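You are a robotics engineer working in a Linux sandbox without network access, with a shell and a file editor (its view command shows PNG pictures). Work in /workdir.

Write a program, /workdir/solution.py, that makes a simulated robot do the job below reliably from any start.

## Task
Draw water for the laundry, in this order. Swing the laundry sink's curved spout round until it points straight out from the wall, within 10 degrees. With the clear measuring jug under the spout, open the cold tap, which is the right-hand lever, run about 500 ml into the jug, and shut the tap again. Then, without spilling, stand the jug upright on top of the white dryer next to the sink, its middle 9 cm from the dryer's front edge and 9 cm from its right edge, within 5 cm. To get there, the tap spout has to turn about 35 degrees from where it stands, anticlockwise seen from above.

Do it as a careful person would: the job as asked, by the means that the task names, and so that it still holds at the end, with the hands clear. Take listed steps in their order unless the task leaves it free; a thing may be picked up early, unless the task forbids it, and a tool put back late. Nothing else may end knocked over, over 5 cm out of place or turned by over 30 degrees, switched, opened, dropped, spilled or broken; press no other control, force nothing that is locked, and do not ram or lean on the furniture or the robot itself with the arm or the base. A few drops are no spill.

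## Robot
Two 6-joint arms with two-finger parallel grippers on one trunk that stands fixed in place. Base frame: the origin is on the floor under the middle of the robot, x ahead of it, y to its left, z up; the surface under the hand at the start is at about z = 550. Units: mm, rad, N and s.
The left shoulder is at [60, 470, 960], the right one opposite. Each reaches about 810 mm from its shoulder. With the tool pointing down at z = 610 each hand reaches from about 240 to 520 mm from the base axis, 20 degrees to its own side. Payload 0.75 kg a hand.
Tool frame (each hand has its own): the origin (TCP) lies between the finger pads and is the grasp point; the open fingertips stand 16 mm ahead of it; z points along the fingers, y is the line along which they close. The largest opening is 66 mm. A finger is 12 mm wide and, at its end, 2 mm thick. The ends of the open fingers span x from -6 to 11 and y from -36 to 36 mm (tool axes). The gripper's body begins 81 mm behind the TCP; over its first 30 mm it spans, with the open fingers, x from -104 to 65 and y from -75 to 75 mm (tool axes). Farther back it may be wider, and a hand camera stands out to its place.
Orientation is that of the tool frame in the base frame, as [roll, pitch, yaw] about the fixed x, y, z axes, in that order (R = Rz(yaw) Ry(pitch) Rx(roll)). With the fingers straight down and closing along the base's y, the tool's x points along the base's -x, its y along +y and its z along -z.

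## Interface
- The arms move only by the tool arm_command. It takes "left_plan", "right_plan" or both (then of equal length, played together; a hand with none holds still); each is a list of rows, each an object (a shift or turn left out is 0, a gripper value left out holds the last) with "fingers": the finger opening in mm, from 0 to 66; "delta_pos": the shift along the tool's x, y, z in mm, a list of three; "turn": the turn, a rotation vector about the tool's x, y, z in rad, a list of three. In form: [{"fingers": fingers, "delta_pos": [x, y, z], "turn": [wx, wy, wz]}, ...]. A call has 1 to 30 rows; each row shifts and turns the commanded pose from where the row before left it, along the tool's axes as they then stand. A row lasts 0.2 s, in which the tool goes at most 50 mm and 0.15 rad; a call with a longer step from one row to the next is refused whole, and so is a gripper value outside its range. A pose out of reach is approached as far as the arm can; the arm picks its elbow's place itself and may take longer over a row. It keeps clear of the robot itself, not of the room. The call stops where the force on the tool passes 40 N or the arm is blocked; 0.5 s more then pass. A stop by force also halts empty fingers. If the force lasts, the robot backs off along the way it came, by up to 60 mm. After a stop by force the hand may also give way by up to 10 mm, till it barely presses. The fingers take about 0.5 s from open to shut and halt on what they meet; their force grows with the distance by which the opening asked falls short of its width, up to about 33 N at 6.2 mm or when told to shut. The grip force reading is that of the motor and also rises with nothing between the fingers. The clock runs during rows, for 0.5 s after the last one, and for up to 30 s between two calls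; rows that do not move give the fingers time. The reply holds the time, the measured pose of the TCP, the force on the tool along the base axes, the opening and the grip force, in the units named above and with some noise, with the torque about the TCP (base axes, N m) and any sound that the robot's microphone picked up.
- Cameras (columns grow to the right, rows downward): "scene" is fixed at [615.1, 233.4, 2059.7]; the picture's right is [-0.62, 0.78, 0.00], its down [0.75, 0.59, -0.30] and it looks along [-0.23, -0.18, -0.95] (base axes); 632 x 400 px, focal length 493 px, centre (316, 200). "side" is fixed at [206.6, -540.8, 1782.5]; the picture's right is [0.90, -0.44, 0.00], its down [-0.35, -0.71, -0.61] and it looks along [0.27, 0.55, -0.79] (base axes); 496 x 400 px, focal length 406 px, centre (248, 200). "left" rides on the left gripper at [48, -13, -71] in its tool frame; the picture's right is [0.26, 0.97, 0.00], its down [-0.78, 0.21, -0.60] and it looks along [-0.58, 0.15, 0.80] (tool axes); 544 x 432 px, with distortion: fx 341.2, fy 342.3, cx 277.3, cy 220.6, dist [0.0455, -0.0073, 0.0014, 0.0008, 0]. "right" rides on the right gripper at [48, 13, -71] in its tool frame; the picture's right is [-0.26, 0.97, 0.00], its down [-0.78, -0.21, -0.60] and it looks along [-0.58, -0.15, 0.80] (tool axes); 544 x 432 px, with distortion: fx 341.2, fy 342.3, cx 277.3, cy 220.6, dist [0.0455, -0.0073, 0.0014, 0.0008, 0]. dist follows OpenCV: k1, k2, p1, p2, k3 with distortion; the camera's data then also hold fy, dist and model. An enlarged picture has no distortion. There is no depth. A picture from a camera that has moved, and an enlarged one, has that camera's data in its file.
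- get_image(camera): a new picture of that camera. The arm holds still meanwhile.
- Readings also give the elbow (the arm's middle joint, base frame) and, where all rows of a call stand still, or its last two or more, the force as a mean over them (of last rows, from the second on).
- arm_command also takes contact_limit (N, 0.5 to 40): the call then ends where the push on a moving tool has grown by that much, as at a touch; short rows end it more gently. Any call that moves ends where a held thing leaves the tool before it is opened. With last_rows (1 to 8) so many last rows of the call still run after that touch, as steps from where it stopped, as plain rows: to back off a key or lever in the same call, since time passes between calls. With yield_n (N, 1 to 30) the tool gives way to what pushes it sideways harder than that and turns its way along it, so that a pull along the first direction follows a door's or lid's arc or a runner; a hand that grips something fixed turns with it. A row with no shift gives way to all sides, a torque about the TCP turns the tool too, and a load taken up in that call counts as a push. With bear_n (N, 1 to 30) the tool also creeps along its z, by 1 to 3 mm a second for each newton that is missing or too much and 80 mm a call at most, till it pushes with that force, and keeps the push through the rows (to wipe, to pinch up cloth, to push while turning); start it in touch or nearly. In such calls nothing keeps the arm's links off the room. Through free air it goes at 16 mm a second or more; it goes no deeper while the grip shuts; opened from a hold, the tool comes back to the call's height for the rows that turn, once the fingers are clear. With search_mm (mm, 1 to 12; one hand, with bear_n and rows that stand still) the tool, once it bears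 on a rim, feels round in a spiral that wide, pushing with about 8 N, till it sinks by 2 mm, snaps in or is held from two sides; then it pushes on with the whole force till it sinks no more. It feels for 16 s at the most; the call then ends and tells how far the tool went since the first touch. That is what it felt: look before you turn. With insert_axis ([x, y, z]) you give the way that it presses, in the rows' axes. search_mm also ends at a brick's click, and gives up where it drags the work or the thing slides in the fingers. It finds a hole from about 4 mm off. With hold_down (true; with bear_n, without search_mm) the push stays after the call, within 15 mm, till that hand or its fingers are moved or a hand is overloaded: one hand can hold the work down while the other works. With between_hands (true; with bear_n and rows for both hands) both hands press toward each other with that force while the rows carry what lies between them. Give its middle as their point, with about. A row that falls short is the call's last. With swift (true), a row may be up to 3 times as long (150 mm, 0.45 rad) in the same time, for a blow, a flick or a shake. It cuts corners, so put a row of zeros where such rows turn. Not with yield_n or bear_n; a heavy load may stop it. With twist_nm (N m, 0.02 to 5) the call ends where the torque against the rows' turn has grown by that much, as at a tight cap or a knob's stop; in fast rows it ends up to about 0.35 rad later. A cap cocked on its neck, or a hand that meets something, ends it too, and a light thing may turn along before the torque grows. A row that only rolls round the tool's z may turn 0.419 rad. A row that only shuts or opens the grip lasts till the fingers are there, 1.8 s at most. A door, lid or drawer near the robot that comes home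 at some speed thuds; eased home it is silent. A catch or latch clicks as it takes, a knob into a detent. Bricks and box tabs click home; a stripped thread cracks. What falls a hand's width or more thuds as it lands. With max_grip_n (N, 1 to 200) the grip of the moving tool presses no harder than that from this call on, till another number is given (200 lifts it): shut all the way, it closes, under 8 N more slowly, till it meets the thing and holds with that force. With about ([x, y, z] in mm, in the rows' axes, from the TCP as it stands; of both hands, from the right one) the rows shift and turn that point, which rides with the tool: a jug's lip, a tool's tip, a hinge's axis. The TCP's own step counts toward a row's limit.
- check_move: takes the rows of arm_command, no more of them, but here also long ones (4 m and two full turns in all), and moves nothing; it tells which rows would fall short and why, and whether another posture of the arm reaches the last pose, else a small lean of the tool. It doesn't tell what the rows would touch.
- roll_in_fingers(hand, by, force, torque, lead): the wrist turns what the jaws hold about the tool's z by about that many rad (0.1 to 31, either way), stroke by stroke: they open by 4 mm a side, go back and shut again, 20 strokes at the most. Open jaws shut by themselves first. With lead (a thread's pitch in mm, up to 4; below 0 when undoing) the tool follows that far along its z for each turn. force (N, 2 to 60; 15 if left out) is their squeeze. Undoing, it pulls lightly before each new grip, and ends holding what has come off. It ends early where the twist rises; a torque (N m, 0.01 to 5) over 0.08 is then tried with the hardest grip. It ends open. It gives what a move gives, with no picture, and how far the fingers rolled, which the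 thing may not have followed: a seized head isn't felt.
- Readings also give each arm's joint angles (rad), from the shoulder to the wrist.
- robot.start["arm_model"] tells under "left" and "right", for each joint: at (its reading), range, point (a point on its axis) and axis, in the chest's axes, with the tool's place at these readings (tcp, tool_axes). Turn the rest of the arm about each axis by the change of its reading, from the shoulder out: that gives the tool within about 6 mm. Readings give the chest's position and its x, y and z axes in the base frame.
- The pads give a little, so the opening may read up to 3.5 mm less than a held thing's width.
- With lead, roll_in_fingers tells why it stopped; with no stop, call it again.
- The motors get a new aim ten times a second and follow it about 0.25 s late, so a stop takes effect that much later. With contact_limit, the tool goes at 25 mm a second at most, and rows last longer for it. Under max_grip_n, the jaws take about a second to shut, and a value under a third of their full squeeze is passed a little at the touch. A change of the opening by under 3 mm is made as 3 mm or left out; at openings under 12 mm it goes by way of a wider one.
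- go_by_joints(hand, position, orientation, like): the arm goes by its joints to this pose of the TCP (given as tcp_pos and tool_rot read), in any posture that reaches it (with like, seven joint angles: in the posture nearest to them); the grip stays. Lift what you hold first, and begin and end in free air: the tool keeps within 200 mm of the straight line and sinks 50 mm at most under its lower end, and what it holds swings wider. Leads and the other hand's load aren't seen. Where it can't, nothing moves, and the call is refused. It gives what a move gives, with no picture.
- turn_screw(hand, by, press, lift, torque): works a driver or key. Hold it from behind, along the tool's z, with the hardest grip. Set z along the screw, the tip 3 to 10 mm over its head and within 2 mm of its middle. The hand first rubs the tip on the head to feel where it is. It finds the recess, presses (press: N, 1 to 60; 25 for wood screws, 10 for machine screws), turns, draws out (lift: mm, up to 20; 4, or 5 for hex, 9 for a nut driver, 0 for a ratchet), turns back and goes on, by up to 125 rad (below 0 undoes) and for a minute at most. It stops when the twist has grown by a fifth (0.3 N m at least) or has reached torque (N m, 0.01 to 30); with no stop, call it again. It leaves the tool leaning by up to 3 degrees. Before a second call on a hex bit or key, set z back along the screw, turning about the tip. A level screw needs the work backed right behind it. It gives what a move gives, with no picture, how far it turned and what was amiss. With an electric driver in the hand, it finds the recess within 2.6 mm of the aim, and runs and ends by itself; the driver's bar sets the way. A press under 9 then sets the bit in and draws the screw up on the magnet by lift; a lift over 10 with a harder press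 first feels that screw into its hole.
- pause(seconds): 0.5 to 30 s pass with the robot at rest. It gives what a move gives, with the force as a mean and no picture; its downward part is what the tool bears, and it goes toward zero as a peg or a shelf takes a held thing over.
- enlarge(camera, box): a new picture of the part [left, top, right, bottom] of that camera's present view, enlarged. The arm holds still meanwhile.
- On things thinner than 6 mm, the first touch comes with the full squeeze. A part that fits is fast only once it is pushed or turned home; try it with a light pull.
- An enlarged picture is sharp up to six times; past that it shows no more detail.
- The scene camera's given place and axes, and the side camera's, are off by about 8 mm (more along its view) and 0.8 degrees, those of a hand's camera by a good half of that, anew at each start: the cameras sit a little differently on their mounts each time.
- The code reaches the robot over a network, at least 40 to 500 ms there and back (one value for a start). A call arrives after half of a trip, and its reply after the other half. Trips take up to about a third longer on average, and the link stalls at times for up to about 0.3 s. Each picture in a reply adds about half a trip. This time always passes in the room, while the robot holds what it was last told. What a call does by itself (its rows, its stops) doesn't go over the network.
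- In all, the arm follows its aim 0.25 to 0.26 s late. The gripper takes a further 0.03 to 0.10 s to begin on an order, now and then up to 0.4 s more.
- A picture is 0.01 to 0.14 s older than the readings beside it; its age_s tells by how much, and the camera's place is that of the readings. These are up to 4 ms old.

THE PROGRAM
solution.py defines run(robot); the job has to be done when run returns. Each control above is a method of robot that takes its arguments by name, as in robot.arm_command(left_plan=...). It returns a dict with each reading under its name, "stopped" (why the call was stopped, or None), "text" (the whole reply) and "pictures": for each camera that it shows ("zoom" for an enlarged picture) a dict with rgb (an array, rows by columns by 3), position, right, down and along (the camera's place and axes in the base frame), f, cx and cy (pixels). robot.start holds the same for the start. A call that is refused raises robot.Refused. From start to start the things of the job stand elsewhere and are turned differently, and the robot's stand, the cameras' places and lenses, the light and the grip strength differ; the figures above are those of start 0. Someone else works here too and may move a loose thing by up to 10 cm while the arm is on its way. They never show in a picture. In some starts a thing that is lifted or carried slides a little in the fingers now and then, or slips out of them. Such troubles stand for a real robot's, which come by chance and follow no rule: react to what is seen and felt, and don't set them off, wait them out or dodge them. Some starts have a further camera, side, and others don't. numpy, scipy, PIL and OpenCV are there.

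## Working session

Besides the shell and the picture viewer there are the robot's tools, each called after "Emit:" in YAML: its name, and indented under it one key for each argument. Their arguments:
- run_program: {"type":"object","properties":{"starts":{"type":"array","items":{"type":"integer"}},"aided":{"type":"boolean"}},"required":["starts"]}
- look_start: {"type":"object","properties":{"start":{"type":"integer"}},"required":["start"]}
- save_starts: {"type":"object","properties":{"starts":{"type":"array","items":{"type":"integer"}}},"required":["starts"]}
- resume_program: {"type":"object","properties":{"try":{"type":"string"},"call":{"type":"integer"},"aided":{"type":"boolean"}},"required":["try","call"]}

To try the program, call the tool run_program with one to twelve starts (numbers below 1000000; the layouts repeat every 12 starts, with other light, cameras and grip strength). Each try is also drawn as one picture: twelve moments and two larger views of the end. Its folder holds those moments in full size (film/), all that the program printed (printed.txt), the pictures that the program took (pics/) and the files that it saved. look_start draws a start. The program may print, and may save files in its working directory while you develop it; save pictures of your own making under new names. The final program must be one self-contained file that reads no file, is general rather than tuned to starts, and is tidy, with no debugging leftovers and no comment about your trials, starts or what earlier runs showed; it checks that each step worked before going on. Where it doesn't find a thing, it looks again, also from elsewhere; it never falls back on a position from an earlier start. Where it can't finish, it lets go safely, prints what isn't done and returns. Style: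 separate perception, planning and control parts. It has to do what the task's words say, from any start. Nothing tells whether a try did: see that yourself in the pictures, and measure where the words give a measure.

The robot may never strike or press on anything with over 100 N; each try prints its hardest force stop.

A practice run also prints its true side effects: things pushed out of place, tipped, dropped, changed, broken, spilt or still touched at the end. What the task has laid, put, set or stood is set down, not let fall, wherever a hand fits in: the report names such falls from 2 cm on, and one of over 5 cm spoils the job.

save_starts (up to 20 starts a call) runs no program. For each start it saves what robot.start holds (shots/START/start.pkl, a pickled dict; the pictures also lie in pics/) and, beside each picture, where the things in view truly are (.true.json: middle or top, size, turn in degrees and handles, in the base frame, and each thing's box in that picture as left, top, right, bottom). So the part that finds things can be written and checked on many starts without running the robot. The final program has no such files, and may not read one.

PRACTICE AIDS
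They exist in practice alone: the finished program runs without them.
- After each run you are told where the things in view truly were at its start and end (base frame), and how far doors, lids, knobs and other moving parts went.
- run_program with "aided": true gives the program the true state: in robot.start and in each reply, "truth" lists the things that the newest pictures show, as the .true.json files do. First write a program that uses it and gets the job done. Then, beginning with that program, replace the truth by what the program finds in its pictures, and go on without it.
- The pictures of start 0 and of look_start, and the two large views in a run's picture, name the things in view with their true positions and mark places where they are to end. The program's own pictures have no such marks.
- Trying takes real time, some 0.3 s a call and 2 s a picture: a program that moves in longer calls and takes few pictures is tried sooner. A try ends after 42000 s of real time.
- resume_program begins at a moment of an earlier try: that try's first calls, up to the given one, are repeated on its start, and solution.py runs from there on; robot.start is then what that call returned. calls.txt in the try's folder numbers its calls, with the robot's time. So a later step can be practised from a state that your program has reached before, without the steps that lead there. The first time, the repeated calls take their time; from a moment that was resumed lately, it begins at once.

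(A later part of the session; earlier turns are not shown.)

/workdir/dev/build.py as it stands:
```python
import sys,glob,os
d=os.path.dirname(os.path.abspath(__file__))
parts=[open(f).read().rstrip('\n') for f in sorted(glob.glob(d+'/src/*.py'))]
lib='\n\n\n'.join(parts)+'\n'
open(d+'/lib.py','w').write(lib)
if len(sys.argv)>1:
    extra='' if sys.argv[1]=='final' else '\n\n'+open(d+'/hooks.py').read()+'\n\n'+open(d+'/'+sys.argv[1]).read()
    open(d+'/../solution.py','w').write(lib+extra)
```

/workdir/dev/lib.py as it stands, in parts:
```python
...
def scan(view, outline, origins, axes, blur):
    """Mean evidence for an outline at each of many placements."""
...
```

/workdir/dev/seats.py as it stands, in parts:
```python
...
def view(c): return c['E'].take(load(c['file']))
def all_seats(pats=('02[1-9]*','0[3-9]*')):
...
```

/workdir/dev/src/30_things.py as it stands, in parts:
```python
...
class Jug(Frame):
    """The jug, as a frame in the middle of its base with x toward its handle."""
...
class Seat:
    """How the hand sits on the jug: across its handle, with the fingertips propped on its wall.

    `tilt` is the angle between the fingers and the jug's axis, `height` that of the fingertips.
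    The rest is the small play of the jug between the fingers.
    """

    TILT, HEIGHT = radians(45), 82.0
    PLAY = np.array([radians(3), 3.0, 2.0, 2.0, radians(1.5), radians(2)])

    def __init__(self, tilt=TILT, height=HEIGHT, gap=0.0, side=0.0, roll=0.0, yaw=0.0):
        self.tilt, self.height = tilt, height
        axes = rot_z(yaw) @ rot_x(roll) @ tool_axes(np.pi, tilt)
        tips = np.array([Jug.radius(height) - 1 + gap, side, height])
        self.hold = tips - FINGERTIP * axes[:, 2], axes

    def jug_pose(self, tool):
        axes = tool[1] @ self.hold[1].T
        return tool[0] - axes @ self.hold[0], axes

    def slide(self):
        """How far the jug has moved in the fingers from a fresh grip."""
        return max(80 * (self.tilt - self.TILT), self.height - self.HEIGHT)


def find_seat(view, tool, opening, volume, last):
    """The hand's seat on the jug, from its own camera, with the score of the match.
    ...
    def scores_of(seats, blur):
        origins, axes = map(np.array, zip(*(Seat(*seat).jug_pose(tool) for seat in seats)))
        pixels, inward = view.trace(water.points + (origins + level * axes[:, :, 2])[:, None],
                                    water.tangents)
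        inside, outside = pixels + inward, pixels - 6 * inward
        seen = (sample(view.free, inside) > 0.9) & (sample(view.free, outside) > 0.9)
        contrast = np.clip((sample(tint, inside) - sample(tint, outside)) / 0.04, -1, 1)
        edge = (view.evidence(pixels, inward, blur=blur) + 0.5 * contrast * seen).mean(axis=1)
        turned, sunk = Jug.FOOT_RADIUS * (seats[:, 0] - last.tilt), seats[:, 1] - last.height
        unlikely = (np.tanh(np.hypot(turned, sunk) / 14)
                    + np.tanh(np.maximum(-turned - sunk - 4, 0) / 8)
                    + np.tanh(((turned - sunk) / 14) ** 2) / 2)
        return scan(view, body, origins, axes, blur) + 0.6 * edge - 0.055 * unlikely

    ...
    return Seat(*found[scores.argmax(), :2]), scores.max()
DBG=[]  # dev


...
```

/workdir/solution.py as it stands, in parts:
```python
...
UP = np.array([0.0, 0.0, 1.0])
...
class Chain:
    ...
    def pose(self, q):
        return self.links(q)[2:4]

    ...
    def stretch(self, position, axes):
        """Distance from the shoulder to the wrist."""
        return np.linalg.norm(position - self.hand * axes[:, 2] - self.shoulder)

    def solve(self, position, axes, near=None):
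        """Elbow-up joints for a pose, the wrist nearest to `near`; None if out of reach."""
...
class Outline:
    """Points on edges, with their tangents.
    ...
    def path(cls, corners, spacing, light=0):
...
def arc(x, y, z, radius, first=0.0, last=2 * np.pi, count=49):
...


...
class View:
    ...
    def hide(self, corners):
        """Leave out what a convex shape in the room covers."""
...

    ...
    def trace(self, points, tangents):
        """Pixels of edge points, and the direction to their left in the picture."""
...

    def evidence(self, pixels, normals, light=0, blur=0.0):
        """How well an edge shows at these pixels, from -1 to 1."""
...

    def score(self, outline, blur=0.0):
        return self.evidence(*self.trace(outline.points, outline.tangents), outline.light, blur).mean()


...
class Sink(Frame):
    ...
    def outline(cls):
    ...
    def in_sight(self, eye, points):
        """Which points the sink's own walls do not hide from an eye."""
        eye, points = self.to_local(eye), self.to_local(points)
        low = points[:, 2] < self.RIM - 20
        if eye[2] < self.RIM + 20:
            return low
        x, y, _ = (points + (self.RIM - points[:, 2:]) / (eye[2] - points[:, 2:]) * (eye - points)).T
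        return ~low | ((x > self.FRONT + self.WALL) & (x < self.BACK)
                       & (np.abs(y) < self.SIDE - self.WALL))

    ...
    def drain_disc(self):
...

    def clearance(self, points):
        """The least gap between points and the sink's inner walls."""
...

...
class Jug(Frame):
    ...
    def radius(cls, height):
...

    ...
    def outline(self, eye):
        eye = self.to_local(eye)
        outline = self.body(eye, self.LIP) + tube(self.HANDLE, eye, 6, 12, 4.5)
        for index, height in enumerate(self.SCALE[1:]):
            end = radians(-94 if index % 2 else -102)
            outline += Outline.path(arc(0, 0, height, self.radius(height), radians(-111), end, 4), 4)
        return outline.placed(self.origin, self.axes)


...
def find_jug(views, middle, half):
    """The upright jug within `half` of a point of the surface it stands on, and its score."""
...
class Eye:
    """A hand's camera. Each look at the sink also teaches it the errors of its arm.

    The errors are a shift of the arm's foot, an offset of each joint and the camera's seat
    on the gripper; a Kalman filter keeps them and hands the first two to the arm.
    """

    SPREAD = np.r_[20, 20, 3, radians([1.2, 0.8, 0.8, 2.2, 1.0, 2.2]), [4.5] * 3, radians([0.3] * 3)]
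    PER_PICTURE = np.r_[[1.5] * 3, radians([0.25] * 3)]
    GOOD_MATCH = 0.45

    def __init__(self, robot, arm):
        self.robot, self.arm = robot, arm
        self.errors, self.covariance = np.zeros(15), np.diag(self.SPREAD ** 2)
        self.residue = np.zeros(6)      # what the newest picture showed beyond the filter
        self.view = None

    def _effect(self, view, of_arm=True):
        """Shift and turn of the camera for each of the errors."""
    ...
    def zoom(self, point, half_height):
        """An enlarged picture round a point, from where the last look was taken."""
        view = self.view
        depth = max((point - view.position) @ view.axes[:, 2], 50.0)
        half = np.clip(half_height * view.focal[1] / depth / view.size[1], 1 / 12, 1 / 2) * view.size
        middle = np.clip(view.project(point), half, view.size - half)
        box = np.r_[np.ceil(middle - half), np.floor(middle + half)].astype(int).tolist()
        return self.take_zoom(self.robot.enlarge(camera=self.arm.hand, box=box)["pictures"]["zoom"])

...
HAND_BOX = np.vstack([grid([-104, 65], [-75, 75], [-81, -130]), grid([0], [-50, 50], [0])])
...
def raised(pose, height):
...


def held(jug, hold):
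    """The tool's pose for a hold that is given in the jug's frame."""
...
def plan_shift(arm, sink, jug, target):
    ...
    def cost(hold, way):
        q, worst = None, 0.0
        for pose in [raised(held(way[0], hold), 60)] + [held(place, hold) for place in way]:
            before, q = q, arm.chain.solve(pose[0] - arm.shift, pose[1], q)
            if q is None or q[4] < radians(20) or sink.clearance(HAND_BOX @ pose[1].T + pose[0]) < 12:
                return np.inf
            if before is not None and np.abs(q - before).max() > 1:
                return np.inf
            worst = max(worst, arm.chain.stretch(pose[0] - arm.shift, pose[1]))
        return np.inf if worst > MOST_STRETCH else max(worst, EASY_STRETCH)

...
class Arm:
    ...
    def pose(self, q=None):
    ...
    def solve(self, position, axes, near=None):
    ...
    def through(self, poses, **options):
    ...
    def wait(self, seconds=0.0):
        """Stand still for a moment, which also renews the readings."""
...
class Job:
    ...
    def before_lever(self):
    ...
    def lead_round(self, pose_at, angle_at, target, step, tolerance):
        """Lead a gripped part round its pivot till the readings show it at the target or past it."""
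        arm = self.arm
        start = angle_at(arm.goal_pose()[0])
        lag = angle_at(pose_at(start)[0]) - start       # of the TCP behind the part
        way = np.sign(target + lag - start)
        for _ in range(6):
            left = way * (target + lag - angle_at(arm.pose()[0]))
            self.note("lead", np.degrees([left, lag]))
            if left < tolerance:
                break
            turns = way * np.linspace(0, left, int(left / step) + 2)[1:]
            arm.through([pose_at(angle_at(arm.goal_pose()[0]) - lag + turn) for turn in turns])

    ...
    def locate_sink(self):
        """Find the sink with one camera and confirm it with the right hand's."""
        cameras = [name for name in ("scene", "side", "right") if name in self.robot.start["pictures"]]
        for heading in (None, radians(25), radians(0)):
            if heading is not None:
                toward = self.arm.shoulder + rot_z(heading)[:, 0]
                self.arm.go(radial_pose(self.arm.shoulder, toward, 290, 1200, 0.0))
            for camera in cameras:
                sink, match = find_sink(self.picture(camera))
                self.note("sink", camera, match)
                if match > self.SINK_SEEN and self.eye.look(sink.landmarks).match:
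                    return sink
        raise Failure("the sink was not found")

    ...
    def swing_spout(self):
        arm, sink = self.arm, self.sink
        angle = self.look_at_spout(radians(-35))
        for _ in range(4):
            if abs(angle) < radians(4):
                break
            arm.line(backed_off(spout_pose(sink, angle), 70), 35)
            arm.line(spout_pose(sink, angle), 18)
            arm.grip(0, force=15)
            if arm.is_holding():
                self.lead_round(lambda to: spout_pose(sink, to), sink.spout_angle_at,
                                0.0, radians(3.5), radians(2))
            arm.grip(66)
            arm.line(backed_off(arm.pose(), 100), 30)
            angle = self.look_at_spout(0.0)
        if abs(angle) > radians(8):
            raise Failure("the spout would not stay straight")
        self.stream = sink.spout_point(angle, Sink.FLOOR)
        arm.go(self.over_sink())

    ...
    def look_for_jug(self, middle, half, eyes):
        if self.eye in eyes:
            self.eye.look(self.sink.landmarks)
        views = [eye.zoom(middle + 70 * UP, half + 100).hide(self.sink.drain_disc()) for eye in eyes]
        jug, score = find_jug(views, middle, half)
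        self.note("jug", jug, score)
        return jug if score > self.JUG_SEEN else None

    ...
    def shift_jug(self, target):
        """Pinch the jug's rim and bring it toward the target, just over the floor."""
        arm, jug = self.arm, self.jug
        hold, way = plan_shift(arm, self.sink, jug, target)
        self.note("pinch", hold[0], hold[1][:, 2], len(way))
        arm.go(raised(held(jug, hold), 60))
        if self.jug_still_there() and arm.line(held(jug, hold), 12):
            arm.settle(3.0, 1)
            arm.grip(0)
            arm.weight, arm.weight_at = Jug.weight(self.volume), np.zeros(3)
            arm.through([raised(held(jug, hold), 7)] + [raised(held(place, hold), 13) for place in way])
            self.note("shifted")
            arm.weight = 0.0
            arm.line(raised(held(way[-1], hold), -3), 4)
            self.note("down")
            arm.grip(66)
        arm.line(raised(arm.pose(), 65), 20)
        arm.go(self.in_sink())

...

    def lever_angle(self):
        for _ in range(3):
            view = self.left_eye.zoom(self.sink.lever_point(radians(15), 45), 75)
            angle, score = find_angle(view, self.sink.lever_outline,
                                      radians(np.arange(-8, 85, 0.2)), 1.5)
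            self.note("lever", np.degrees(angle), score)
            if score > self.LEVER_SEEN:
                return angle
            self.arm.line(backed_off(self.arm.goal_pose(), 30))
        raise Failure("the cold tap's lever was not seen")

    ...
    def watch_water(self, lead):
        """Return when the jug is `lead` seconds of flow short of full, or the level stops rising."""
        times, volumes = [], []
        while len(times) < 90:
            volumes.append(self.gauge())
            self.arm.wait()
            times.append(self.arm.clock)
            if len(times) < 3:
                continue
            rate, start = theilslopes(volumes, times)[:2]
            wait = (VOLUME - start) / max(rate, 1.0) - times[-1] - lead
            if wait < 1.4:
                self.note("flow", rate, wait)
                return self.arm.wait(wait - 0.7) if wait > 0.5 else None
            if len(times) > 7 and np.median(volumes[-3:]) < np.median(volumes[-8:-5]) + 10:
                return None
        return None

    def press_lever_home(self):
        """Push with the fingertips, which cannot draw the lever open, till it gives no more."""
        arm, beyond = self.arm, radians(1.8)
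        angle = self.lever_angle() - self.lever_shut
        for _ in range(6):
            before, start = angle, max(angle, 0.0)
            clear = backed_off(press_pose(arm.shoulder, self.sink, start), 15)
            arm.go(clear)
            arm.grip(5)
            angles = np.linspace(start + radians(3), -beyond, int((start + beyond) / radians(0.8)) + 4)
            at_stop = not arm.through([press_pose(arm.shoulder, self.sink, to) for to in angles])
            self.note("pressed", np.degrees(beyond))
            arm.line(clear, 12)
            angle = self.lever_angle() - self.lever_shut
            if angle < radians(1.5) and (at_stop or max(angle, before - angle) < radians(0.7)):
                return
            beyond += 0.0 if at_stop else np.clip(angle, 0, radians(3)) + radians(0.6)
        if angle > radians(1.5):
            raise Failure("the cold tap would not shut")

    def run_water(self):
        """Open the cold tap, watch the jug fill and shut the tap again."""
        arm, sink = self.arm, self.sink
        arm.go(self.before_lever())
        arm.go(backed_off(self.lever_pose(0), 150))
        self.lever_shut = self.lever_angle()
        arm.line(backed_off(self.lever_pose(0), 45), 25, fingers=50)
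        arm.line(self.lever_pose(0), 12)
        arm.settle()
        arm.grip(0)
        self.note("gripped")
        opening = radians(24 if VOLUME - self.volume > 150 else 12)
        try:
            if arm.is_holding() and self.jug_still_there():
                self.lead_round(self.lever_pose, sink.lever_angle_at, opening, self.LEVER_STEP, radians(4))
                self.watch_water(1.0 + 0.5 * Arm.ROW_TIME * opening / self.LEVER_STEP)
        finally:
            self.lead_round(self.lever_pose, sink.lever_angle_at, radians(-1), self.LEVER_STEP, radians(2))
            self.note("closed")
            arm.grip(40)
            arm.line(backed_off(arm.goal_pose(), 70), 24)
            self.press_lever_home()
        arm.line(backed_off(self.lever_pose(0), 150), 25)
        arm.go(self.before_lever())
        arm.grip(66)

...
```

Emit:
run_program:
  starts: [7,9]
  aided: true

```text
start 7: the program ran to its end; ended at 337 s after 296 calls; force stops 3, the hardest at 40 N; side effects: none; picture: runs/026_start7/film.png
truly, at the start (base frame, mm): tap spout middle [733.0, -225.0, 1130.0], turned to -35.0 degrees (shut 0.0, open 60.0); measuring jug middle [576.0, -316.0, 622.0], turned 179.0 degrees; tumble dryer top top [535.0, 410.0, 850.0], turned -90.0 degrees; hand towel middle [552.0, 549.0, 861.0], its own corners [[401.0, 650.0, 853.0], [399.0, 643.0, 859.0], [396.0, 635.0, 864.0], [415.0, 649.0, 870.0]], 26% lying open; tumble dryer program dial middle [236.0, 415.0, 776.0], turned to 0.0 degrees (shut 0.0, open 315.0); tumble dryer water tank middle [318.0, 598.0, 768.0], slid to 0.0 (shut 0.0, open 200.0)
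truly, at the end (base frame, mm): tap spout middle [719.0, -275.0, 1130.0], turned to 3.6 degrees (shut 0.0, open 60.0); measuring jug middle [340.0, 191.0, 922.0], turned -113.0 degrees; tumble dryer top top [535.0, 410.0, 850.0], turned -90.0 degrees; tumble dryer program dial middle [236.0, 415.0, 776.0], turned to 0.0 degrees (shut 0.0, open 315.0); hand towel middle [552.0, 549.0, 861.0], its own corners [[401.0, 650.0, 853.0], [399.0, 643.0, 859.0], [396.0, 635.0, 864.0], [415.0, 649.0, 870.0]], 26% lying open; tumble dryer water tank middle [318.0, 598.0, 768.0], slid to 0.0 (shut 0.0, open 200.0)
truly, parts that move: tap spout turns from 0 (shut) to 60 (open) degrees: -35 at the start, -35.8 to 3.6 on the way, 3.6 at the end; tumble dryer program dial turns from 0 (shut) to 315 (open) degrees: 0 at the start, 0 to 0 on the way, 0 at the end; tumble dryer water tank slides from 0 (shut) to 200 (open) mm: 0 at the start, 0 to 0 on the way, 0 at the end; tumble dryer start button slides from 0 (shut) to 2 (open) mm: -0 at the start, -0 to -0 on the way, -0 at the end; hot tap turns from 0 (shut) to 85 (open) degrees: 0 at the start, 0 to 0 on the way, 0 at the end; cold tap turns from 0 (shut) to 85 (open) degrees: 0 at the start, 0 to 26.5 on the way, -0 at the end; tumble dryer power button slides from 0 (shut) to 2 (open) mm: -0 at the start, -0 to -0 on the way, -0 at the end
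fault ['short', 'drop', 'slid', 'off']
STOP 97 lever stopped in row 7 (right hand): the force on the tool passed its limit at 40 N (the readings are from after the stop); the commanded pose is now the measured one
STOP 148 lead stopped in row 5 (right hand): the force on the tool passed its limit at 40 N (the readings are from after the stop); the commanded pose is now the measured one
The jug slipped out of the fingers.
STOP 269 seat stopped in row 3 (right hand): the force on the tool passed its limit at 40 N (the readings are from after the stop); the commanded pose is now the measured one
Done: the jug stands on the dryer with about 488 ml in it.

start 9: the program ran to its end; ended at 299 s after 296 calls; force stops 2, the hardest at 40 N; side effects: none; picture: runs/026_start9/film.png
truly, at the start (base frame, mm): tap spout middle [733.0, -275.0, 1130.0], turned to -35.0 degrees (shut 0.0, open 60.0); measuring jug middle [533.0, -298.0, 622.0], turned -3.0 degrees; tumble dryer top top [535.0, 360.0, 850.0], turned -90.0 degrees; hand towel middle [552.0, 498.0, 861.0], its own corners [[401.0, 600.0, 853.0], [399.0, 593.0, 859.0], [396.0, 585.0, 864.0], [415.0, 599.0, 870.0]], 26% lying open; tumble dryer water tank middle [318.0, 548.0, 768.0], slid to 0.0 (shut 0.0, open 200.0); tumble dryer program dial middle [236.0, 365.0, 776.0], turned to 0.0 degrees (shut 0.0, open 315.0)
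truly, at the end (base frame, mm): tap spout middle [719.0, -322.0, 1130.0], turned to 1.4 degrees (shut 0.0, open 60.0); measuring jug middle [333.0, 142.0, 922.0], turned -114.0 degrees; tumble dryer top top [535.0, 360.0, 850.0], turned -90.0 degrees; hand towel middle [552.0, 498.0, 861.0], its own corners [[401.0, 600.0, 853.0], [399.0, 593.0, 859.0], [396.0, 585.0, 864.0], [415.0, 599.0, 870.0]], 26% lying open; tumble dryer program dial middle [236.0, 365.0, 776.0], turned to 0.0 degrees (shut 0.0, open 315.0); tumble dryer water tank middle [318.0, 548.0, 768.0], slid to 0.0 (shut 0.0, open 200.0)
truly, parts that move: tap spout turns from 0 (shut) to 60 (open) degrees: -35 at the start, -35 to 1.4 on the way, 1.4 at the end; tumble dryer water tank slides from 0 (shut) to 200 (open) mm: 0 at the start, 0 to 0 on the way, 0 at the end; tumble dryer program dial turns from 0 (shut) to 315 (open) degrees: 0 at the start, 0 to 0 on the way, 0 at the end; tumble dryer start button slides from 0 (shut) to 2 (open) mm: -0 at the start, -0 to -0 on the way, -0 at the end; hot tap turns from 0 (shut) to 85 (open) degrees: 0 at the start, 0 to 0 on the way, 0 at the end; cold tap turns from 0 (shut) to 85 (open) degrees: 0 at the start, 0 to 31.3 on the way, -0 at the end; tumble dryer power button slides from 0 (shut) to 2 (open) mm: -0 at the start, -0 to -0 on the way, -0 at the end
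fault ['short', 'drop', 'slid', 'off']
STOP 89 lead stopped in row 10 (right hand): the force on the tool passed its limit at 40 N (the readings are from after the stop); the commanded pose is now the measured one
The jug slipped out of the fingers.
STOP 270 seat stopped in row 4 (right hand): the force on the tool passed its limit at 40 N (the readings are from after the stop); the commanded pose is now the measured one
Done: the jug stands on the dryer with about 497 ml in it.
```

```bash
cd /workdir; python3 dev/brief.py 026; for r in 026_start7 026_start9; do grep -aE " (water|flow|lead|closed)" runs/$r/notes.txt | awk '{printf "%s:%s:%s:%s ", $1,$3,$4,$6}' | tail -c 1100; echo; grep -a -A12 -m1 " placed" runs/$r/notes.txt | cut -c1-190; done
```

```text
026_start7 334.4s sink:scene/0.63 dryer:-545.,382.4,0.51,90.,90. spout:-38.00/0.83 spout:2.00/0.69 left:0.71 left:0.63 j.57(3,-0,0) j.67(3,0,0) PINCH j.73(5,0,0) j.60(2,1,1) j.67(3,1,0) L-0.20@0.97[0.0] j.75(6,-0,-1) flow:20.37/1.25 L2.40@0.98[2.4] PRESSED L-0.20@0.97[0.1] PRESSED L0.00@0.97[-0.0] j.56(3,1,0) j.63(3,1,0) j.56(3,1,0) j.64(3,1,1) L0.20@0.97[-0.0] j.72(6,-0,-1) flow:9.01/0.31 L-0.20@0.97[-0.0] PRESSED L-0.40@0.97[-0.0] j.55(3,1,1) j.62(3,1,0) j.70(5,-1,0) released(t0,z550) left:0.69 left:0.60 j.56(3,1,1) j.65(4,1,1) j.57(4,1,1) j.66(4,1,1) j.70(4,1,0) S44/77.26[45,t1] S40/104.22[45,t1] S41/104.23[45,t5] lower(t4,z574) rest(t5,z549) rest(t5,z549) rest(t5,z548) rest(t2,z549) rest(t0,z550) released(t0,z550) left:0.62 left:0.60 j.55(4,2,1) j.64(4,1,1) j.55(4,2,1) j.62(4,1,1) j.69(4,1,1) S44/81.37[46,t1] S43/82.37[45,t1] S44/81.27[45,t2] S45/81.31[46,t2] S45/81.35[46,t2] S44/81.25[46,t2] S44/80.30[45,t2] lower(t1,z851) rest(t0,z850) released(t0,z850) j.50(5,4,0) placed:56.84 S44/81.27[46,t3] S43/82.29[45,t2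] lower(t3,z855) rest(t0,z850) released(t0,z850) j.45(5,4,14) placed:10.63 | water [0, 48] [488, 492, 488, 488, 488]
026_start9 296.6s sink:scene/0.57 dryer:-545.,380.4,0.56,88.,92. spout:-34.00/0.76 spout:2.00/0.63 left:0.66 left:0.55 j.40(0,1,0) j.49(1,1,0) PINCH j.48(1,1,0) j.47(4,2,1) j.58(3,1,1) L0.00@0.92[0.0] j.57(3,2,0) flow:23.16/0.44 L0.00@0.90[-0.0] PRESSED L-0.60@0.90[-0.0] j.47(4,1,1) j.55(3,1,1) j.48(4,2,1) j.55(3,1,0) L0.20@0.93[-0.0] j.54(3,2,1) flow:10.63/0.72 L1.00@0.91[1.3] PRESSED L-0.60@0.90[-0.0] PRESSED L-0.60@0.90[-0.0] j.48(4,2,1) j.56(3,1,0) j.55(3,2,0) released(t0,z550) left:0.67 left:0.58 j.48(4,1,1) j.54(4,1,1) j.47(4,2,1) j.54(4,1,1) j.56(4,2,1) S43/82.23[45,t1] S43/82.29[45,t3] S44/82.27[45,t2] lower(t1,z556) rest(t0,z550) released(t0,z550) left:0.67 left:0.59 j.45(3,1,1) j.52(3,1,1) j.44(4,1,1) j.53(3,1,1) j.57(3,2,0) S44/81.28[45,t1] S45/80.29[45,t1] S45/80.22[45,t1] S45/81.16[45,t0] S46/81.16[45,t1] S46/81.18[45,t0] S47/81.24[45,t1] lower(t0,z857) rest(t2,z848) released(t0,z850) j.45(4,4,0) placed:53.63 S44/81.16[45,t1] S44/81.17[45,t1] lower(t0,z862) rest(t0,z850) released(t0,z850) j.38(5,4,14) placed:7.85 | water [0, 37] [497, 492, 497, 497, 492]
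.4:lead:[38.7:true 22.5:lead:[-2.6:true 69.5:lead:[23.2:true 72.5:lead:[:-3.5] 72.5:water:0.00:25.5 73.7:water:47.79:25.5 74.8:water:80.88:25.6 76.0:water:91.91:25.7 77.2:water:113.97:25.8 78.4:water:137.02:25.9 79.6:water:161.06:26.0 80.7:water:197.12:26.0 81.9:water:221.15:26.1 83.1:water:245.19:26.2 84.2:water:265.22:26.2 85.5:water:281.25:26.3 86.6:water:301.28:26.3 87.8:water:333.33:26.4 89.0:flow:20.37: 90.3:lead:[24.1:true 92.7:lead:[:-3.1] 92.7:closed:true:| 115.2:water:386.05:-0.0 115.2:water:386.05:-0.0 115.2:water:386.05:-0.0 136.2:lead:[10.6:true 138.5:lead:[-0.7:true 138.5:water:398.81:12.9 139.6:water:407.31:13.1 140.8:water:424.32:13.2 142.0:water:428.57:13.4 143.2:water:441.33:13.5 144.3:water:454.08:13.7 145.5:water:462.59:13.8 146.7:water:475.34:13.9 147.9:water:483.84:14.0 149.1:flow:9.01: 149.1:lead:[14.7:true 151.3:lead:[-1.2:true 151.3:closed:true:| 167.1:water:509.75:-0.0 167.1:water:496.60:-0.0 167.1:water:496.60:-0.0 202.9:water:488.10:-0.0 202.9:water:488.10:-0.0 202.9:water:492.35:-0.0 257.3:water:488.10:-0.0 257.3:water:488.10:-0.0 257.3:water:488.10:-0.0 
309.5 #278 placed 56.84
322.2 #286 seat 43.57 81.19 0.27 tilt 3 seat 45.8 foot 857.0 tool 42.7 | e=[ -0.9  -0.5 -25.8] F=[  5.  14. -22.] w=14.0 q=[67, 31, 76, -3, 31, -1]
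324.1 #288 seat 42.75 82.37 0.29 tilt 2 seat 45.4 foot 878.0 tool 43.7 | e=[-1.3 -1.2  4.3] F=[-10. -26. -10.] w=14.0 q=[69, 37, 62, -6, 38, 3]
326.5 #289 lower tilt 3 seat 45.7 foot 855.0 tool 43.3 | e=[-1.  -0.2  4.3] F=[ -9. -23.  -6.] w=14.0 q=[69, 40, 61, -6, 36, 3]
328.6 #290 rest tilt 0 seat 42.9 foot 850.0 tool 42.6 | e=[-1.1 -0.1  1.3] F=[2. 5. 9.] w=14.0 q=[69, 41, 61, -6, 36, 3]
330.1 #291 released tilt 0 seat 42.5 foot 850.0 tool 42.2 | e=[-1.4 -0.8 -4.5] F=[3. 4. 5.] w=66.1 q=[69, 41, 61, -6, 36, 3]
334.4 #295 jug [-447.   476.9] yaw -99 0.45 true [-451.7  473.4] yaw -113 tilt 0
334.4 #295 placed 10.63
23.4:true 70.9:lead:[-1.8:true 70.9:water:0.00:29.7 71.8:water:36.76:29.9 72.7:water:66.18:30.1 73.7:water:80.88:30.2 74.6:water:99.26:30.3 75.5:water:125.00:30.4 76.5:water:141.03:30.5 77.4:water:153.04:30.6 78.3:water:185.10:30.7 79.2:water:217.15:30.8 80.1:water:229.17:30.9 81.0:water:253.21:31.0 82.0:water:257.21:31.1 83.0:water:301.28:31.1 83.9:water:309.29:31.2 84.8:water:337.34:31.2 85.8:flow:23.16: 85.8:lead:[28.:true 88.8:lead:[-2.7:true 88.8:closed:true:| 103.3:water:390.31:-0.0 103.3:water:390.31:-0.0 103.3:water:390.31:-0.0 120.8:lead:[12.2:true 123.2:lead:[-0.8:true 123.2:water:394.56:14.6 124.1:water:407.31:14.7 125.1:water:420.07:14.8 126.0:water:428.57:14.9 126.9:water:437.07:15.0 127.8:water:445.58:15.1 128.8:water:458.33:15.2 129.7:water:466.84:15.3 130.6:water:475.34:15.3 131.6:flow:10.63: 132.4:lead:[14.3:true 133.9:lead:[-0.4:true 133.9:closed:true:| 153.7:water:500.89:-0.0 153.7:water:505.32:-0.0 153.7:water:500.89:-0.0 185.5:water:496.60:-0.0 185.5:water:496.60:-0.0 185.5:water:492.35:-0.0 227.8:water:496.60:-0.0 227.8:water:496.60:-0.0 227.8:water:492.35:-0.0 
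274.2 #279 placed 53.63
285.4 #286 seat 44.35 80.61 0.16 tilt 1 seat 44.7 foot 884.0 tool 44.4 | e=[-1.6  1.5 -3.5] F=[  1.   2. -18.] w=14.0 q=[64, 19, 91, 2, 26, 3]
287.0 #288 seat 44.38 81.18 0.17 tilt 1 seat 45.0 foot 880.0 tool 44.7 | e=[0.8 0.5 4.5] F=[ -8. -20.  -9.] w=14.0 q=[65, 25, 82, 2, 29, 3]
289.3 #289 lower tilt 0 seat 45.4 foot 862.0 tool 45.2 | e=[0.5 2.3 8. ] F=[-3. -7. -2.] w=14.0 q=[65, 28, 81, 1, 26, 3]
291.3 #290 rest tilt 0 seat 44.8 foot 850.0 tool 44.6 | e=[-0.2 -0.1  3.3] F=[ 2.  3. 11.] w=14.1 q=[65, 29, 83, 1, 24, 3]
292.5 #291 released tilt 0 seat 44.4 foot 850.0 tool 44.2 | e=[-1.5 -0.4 -2.9] F=[2. 3. 6.] w=65.8 q=[65, 29, 83, 1, 24, 4]
296.6 #295 jug [-453.8  478.2] yaw -100 0.38 true [-458.5  474.3] yaw -114 tilt 0
296.6 #295 placed 7.85
```

```bash
cd /workdir/dev; python3 - <<'E'
p='src/30_things.py'; s=open(p).read()
a=s.index("        turned, sunk = Jug.FOOT"); b=s.index("        return scan(view, body, origins")
s=s[:a]+'''        turned, sunk = Jug.FOOT_RADIUS * (seats[:, 0] - last.tilt), seats[:, 1] - last.height
        crept = sunk + Seat.REACH * (1 / np.tan(seats[:, 0]) - 1 / np.tan(last.tilt))
        unlikely = (np.tanh(np.hypot(turned, sunk) / 14) + WW * (crept / 20) ** 2
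                    + np.tanh(np.maximum(-turned - sunk - 4, 0) / 8))
'''+s[b:]
s=s.replace("    TILT, HEIGHT = radians(45), 82.0\n","    TILT, HEIGHT = radians(45), 82.0\n    REACH = 39.0                # from the wall out to the pinch on the handle\n")
s=s.replace("DBG=[]  # dev","DBG=[]  # dev\nWW=1.0")
open(p,'w').write(s)
E
python3 build.py; cat > t23.py <<'E'
from seats import *
import time,lib
C=all_seats(); C=[c for c in C if c['true'] is not None]
for c in C:
    c['v']=view(c); p,R=c['tool']; t=c['truth']; c['h']=(p+16*R[:,2])[2]-(t['centre'][2]-72) if t['tilt']<6 else np.nan
def go(verbose):
    errs=[];eh=[];run=None;t0=time.time();line='';marg=[];prev=0
    for c in C:
        if c['run']!=run or c['n']-prev>9: last=Seat()
        prev=c['n']
        if c['run']!=run: line+='\n'+c['run']
        run=c['run']; last,sc=find_seat(c['v'],c['tool'],c['width'],c['volume'],last)
        e=np.degrees(last.tilt)-c['true']; errs.append(e); eh.append(last.height-c['h'])
        bad=[s for s,f in DBG if abs(np.degrees(f[0])-c['true'])>10 or np.hypot(np.degrees(f[0]-last.tilt),f[1]-last.height)>14]; marg.append(sc-max(bad,default=-.1))
        line+=f" {np.degrees(last.tilt):.0f}/{last.height:.0f}[{c['true']:.0f}/{c['h']:.0f}]{sc:.2f}"[:-4]+f'{sc:.2f}'[1:]+(f'm{marg[-1]:.2f}' if marg[-1]<.06 else '')
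    e=np.abs(errs); print('mean %.1f max %.1f >5: %d; h mean %.1f sd %.1f max %.1f; margin min %.2f p10 %.2f; %.2fs'%(e.mean(),e.max(),(e>5).sum(),np.nanmean(eh),np.nanstd(eh),np.nanmax(np.abs(eh)),min(marg),np.percentile(marg,10),(time.time()-t0)/len(C)),line if verbose else '')
if len(sys.argv)>1:
    for w in sys.argv[1:]: lib.WW=float(w); go(False)
else: go(True)
E
python3 t23.py 0.5 1 2 4; python3 t23.py
```

```text
mean 1.7 max 9.1 >5: 7; h mean 0.2 sd 6.2 max 39.6; margin min 0.00 p10 0.06; 0.17s 
mean 1.4 max 9.6 >5: 3; h mean -1.0 sd 1.9 max 9.6; margin min 0.01 p10 0.08; 0.16s 
mean 1.3 max 6.6 >5: 2; h mean -1.2 sd 1.9 max 9.6; margin min 0.03 p10 0.09; 0.17s 
mean 1.3 max 5.5 >5: 1; h mean -1.1 sd 1.9 max 9.6; margin min 0.04 p10 0.12; 0.16s 
mean 1.4 max 9.6 >5: 3; h mean -1.0 sd 1.9 max 9.6; margin min 0.01 p10 0.08; 0.17s 
021_start1 45/83[45/84].29 44/82[46/84].36 46/82[46/83].34 45/83[46/83].28 45/83[46/84].28 43/85[46/85].30 44/84[46/85].31
021_start8 45/85[46/85].39 45/86[46/86].49 46/86[46/85].47 46/85[46/87].41 50/87[49/92].40 49/90[50/94].42 48/90[50/nan].51
022_start10 42/78[45/81].25 44/78[46/82].35 52/80[50/nan].46 50/83[50/83].31 49/82[50/83].36 49/82[50/82].36 47/82[50/82].32
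022_start21 41/80[45/79].22 47/82[48/85].38 45/82[48/83].28 48/81[49/84].24 48/81[48/83].25 48/82[48/84].29 48/83[49/86].29
022_start3 42/85[46/84].46 43/86[46/85].52 42/86[46/85].45 44/85[46/87].47 44/85[46/84].35 45/86[46/85].46 43/86[45/83].39
022_start6 44/81[46/83].35 45/82[45/84].43 85/111[79/nan].30m0.05 91/124[89/nan].25 91/124[90/nan].38 91/124[90/nan].35 91/124[90/nan].29
023_start0 46/83[46/84].47 50/86[49/88].51 50/86[50/nan].50 49/87[50/nan].40 49/87[50/nan].44 48/87[50/nan].49
023_start3 44/83[45/85].50 44/83[45/84].46 44/83[45/85].41 44/84[45/85].39 44/85[45/84].45 42/85[45/81].34
023_start6 45/83[47/86].41 46/84[46/84].43 45/84[46/84].42 46/85[46/85].40 47/94[54/nan].46 43/97[53/nan].37
024_start11 45/81[45/83].38 44/82[46/82].40 45/81[46/83].45 44/83[46/83].31 45/82[46/85].41 45/82[46/84].34
024_start13 44/83[46/84].45 46/84[46/85].47 46/84[46/84].35 46/84[46/84].36 44/84[46/84].37 44/83[46/86].43
024_start2 44/82[45/81].48 45/83[45/82].50 45/83[45/83].34 45/83[45/84].40 44/83[46/84].43 46/82[46/84].32
024_start4 44/86[45/86].40 46/87[45/86].41 44/85[45/85].29 44/87[45/86].30 43/88[46/85].34 41/88[45/86].36
024_start5 45/78[46/80].23m0.05 46/76[46/79].22m0.01 45/78[45/77].22 45/78[46/78].15m0.04 45/78[46/79].22m0.06 49/86[45/77].16
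026_start7 44/77[45/80].26 44/77[45/79].20 44/77[45/83].31 44/81[46/84].37 43/82[45/83].37 44/81[45/83].27 45/81[46/84].31 45/81[46/84].35 44/81[46/84].25 44/80[45/84].30 44/81[46/84].27 43/82[45/84].29
026_start9 43/82[45/83].23 44/82[45/83].29 44/82[45/84].27 44/81[45/83].28 45/80[45/82].29 45/80[45/81].22 45/81[45/82].16 46/81[45/83].16m0.05 46/81[45/84].18 47/81[45/83].24 44/81[45/82].16 44/81[45/83].17
```

```bash
cd /workdir/dev; python3 - <<'E'
import glob
files={p:open(p).read() for p in glob.glob('src/*.py')}
def rep(a,b):
    hit=[p for p,s in files.items() if a in s]; assert len(hit)==1,(a,hit)
    assert files[hit[0]].count(a)==1,a
    files[hit[0]]=files[hit[0]].replace(a,b)
rep("        return self.evidence(*self.trace(outline.points, outline.tangents), outline.light, blur).mean()\n",
"""        pixels, normals = self.trace(outline.points, outline.tangents)
        return self.evidence(pixels, normals, outline.light, blur).mean()
""")
rep("        x, y, _ = (points + (self.RIM - points[:, 2:]) / (eye[2] - points[:, 2:]) * (eye - points)).T\n",
"""        share = (self.RIM - points[:, 2:]) / (eye[2] - points[:, 2:])
        x, y, _ = (points + share * (eye - points)).T
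""")
rep("""            end = radians(-94 if index % 2 else -102)
            outline += Outline.path(arc(0, 0, height, self.radius(height), radians(-111), end, 4), 4)
""","""            ends = radians([-111, -94 if index % 2 else -102])
            outline += Outline.path(arc(0, 0, height, self.radius(height), *ends, 4), 4)
""")
rep("    SPREAD = np.r_[20, 20, 3, radians([1.2, 0.8, 0.8, 2.2, 1.0, 2.2]), [4.5] * 3, radians([0.3] * 3)]\n",
"""    SPREAD = np.r_[20, 20, 3,
                   radians([1.2, 0.8, 0.8, 2.2, 1.0, 2.2]),
                   [4.5] * 3, radians([0.3] * 3)]
""")
rep("        half = np.clip(half_height * view.focal[1] / depth / view.size[1], 1 / 12, 1 / 2) * view.size\n",
"""        share = half_height * view.focal[1] / depth / view.size[1]
        half = np.clip(share, 1 / 12, 1 / 2) * view.size
""")
rep("""        for pose in [raised(held(way[0], hold), 60)] + [held(place, hold) for place in way]:
            before, q = q, arm.chain.solve(pose[0] - arm.shift, pose[1], q)
            if q is None or q[4] < radians(20) or sink.clearance(HAND_BOX @ pose[1].T + pose[0]) < 12:
                return np.inf
            if before is not None and np.abs(q - before).max() > 1:
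                return np.inf
            worst = max(worst, arm.chain.stretch(pose[0] - arm.shift, pose[1]))
""","""        poses = [held(place, hold) for place in way]
        for position, axes in [raised(poses[0], 60)] + poses:
            before, q = q, arm.chain.solve(position - arm.shift, axes, q)
            if q is None or q[4] < radians(20) or sink.clearance(HAND_BOX @ axes.T + position) < 12:
                return np.inf
            if before is not None and np.abs(q - before).max() > 1:
                return np.inf
            worst = max(worst, arm.chain.stretch(position - arm.shift, axes))
""")
rep('"""Lead a gripped part round its pivot till the readings show it at the target or past it."""','"""Lead a gripped part round its pivot till the readings show it at the target."""')
rep("""        cameras = [name for name in ("scene", "side", "right") if name in self.robot.start["pictures"]]
""","""        present = self.robot.start["pictures"]
        cameras = [name for name in ("scene", "side", "right") if name in present]
""")
rep("""        views = [eye.zoom(middle + 70 * UP, half + 100).hide(self.sink.drain_disc()) for eye in eyes]
        jug, score = find_jug(views, middle, half)
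""","""        views = [eye.zoom(middle + 70 * UP, half + 100) for eye in eyes]
        jug, score = find_jug([view.hide(self.sink.drain_disc()) for view in views], middle, half)
""")
rep("""            arm.through([raised(held(jug, hold), 7)] + [raised(held(place, hold), 13) for place in way])
""","""            arm.through([raised(held(jug, hold), 7)]
                        + [raised(held(place, hold), 13) for place in way])
""")
rep('"""Return when the jug is `lead` seconds of flow short of full, or the level stops rising."""','"""Return `lead` seconds before the level reaches the mark, or when it stops rising."""')
rep("""            angles = np.linspace(start + radians(3), -beyond, int((start + beyond) / radians(0.8)) + 4)
""","""            rows = int((start + beyond) / radians(0.8)) + 4
            angles = np.linspace(start + radians(3), -beyond, rows)
""")
rep("""                self.lead_round(self.lever_pose, sink.lever_angle_at, opening, self.LEVER_STEP, radians(4))
""","""                self.turn_lever(opening, radians(4))
""")
rep("""            self.lead_round(self.lever_pose, sink.lever_angle_at, radians(-1), self.LEVER_STEP, radians(2))
""","""            self.turn_lever(radians(-1), radians(2))
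""")
rep("""    def lever_angle(self):
""","""    def turn_lever(self, angle, tolerance):
        self.lead_round(self.lever_pose, self.sink.lever_angle_at, angle, self.LEVER_STEP,
                        tolerance)

    def lever_angle(self):
""")
rep("""        arm, sink = self.arm, self.sink
        arm.go(self.before_lever())
""","""        arm = self.arm
        arm.go(self.before_lever())
""")
rep("""                return self.arm.wait(wait - 0.7) if wait > 0.5 else None
            if len(times) > 7 and np.median(volumes[-3:]) < np.median(volumes[-8:-5]) + 10:
                return None
        return None
""","""                if wait > 0.5:
                    self.arm.wait(max(wait - 0.7, 0.0))
                return
            if len(times) > 7 and np.median(volumes[-3:]) < np.median(volumes[-8:-5]) + 10:
                return
""")
for p,s in files.items(): open(p,'w').write(s)
E
python3 build.py final; awk 'length>100{print FNR": "$0}' final.py; python3 -c "import final"; grep -n "note\|dev\|DBG" ../solution.py | head; wc -l ../solution.py
```

```text
1005:        self._note(robot.start)
1009:    def _note(self, reply):
1066:            self._note(self.robot.arm_command(**plan, **options))
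1102:            self._note(self.robot.go_by_joints(
1591 ../solution.py
```

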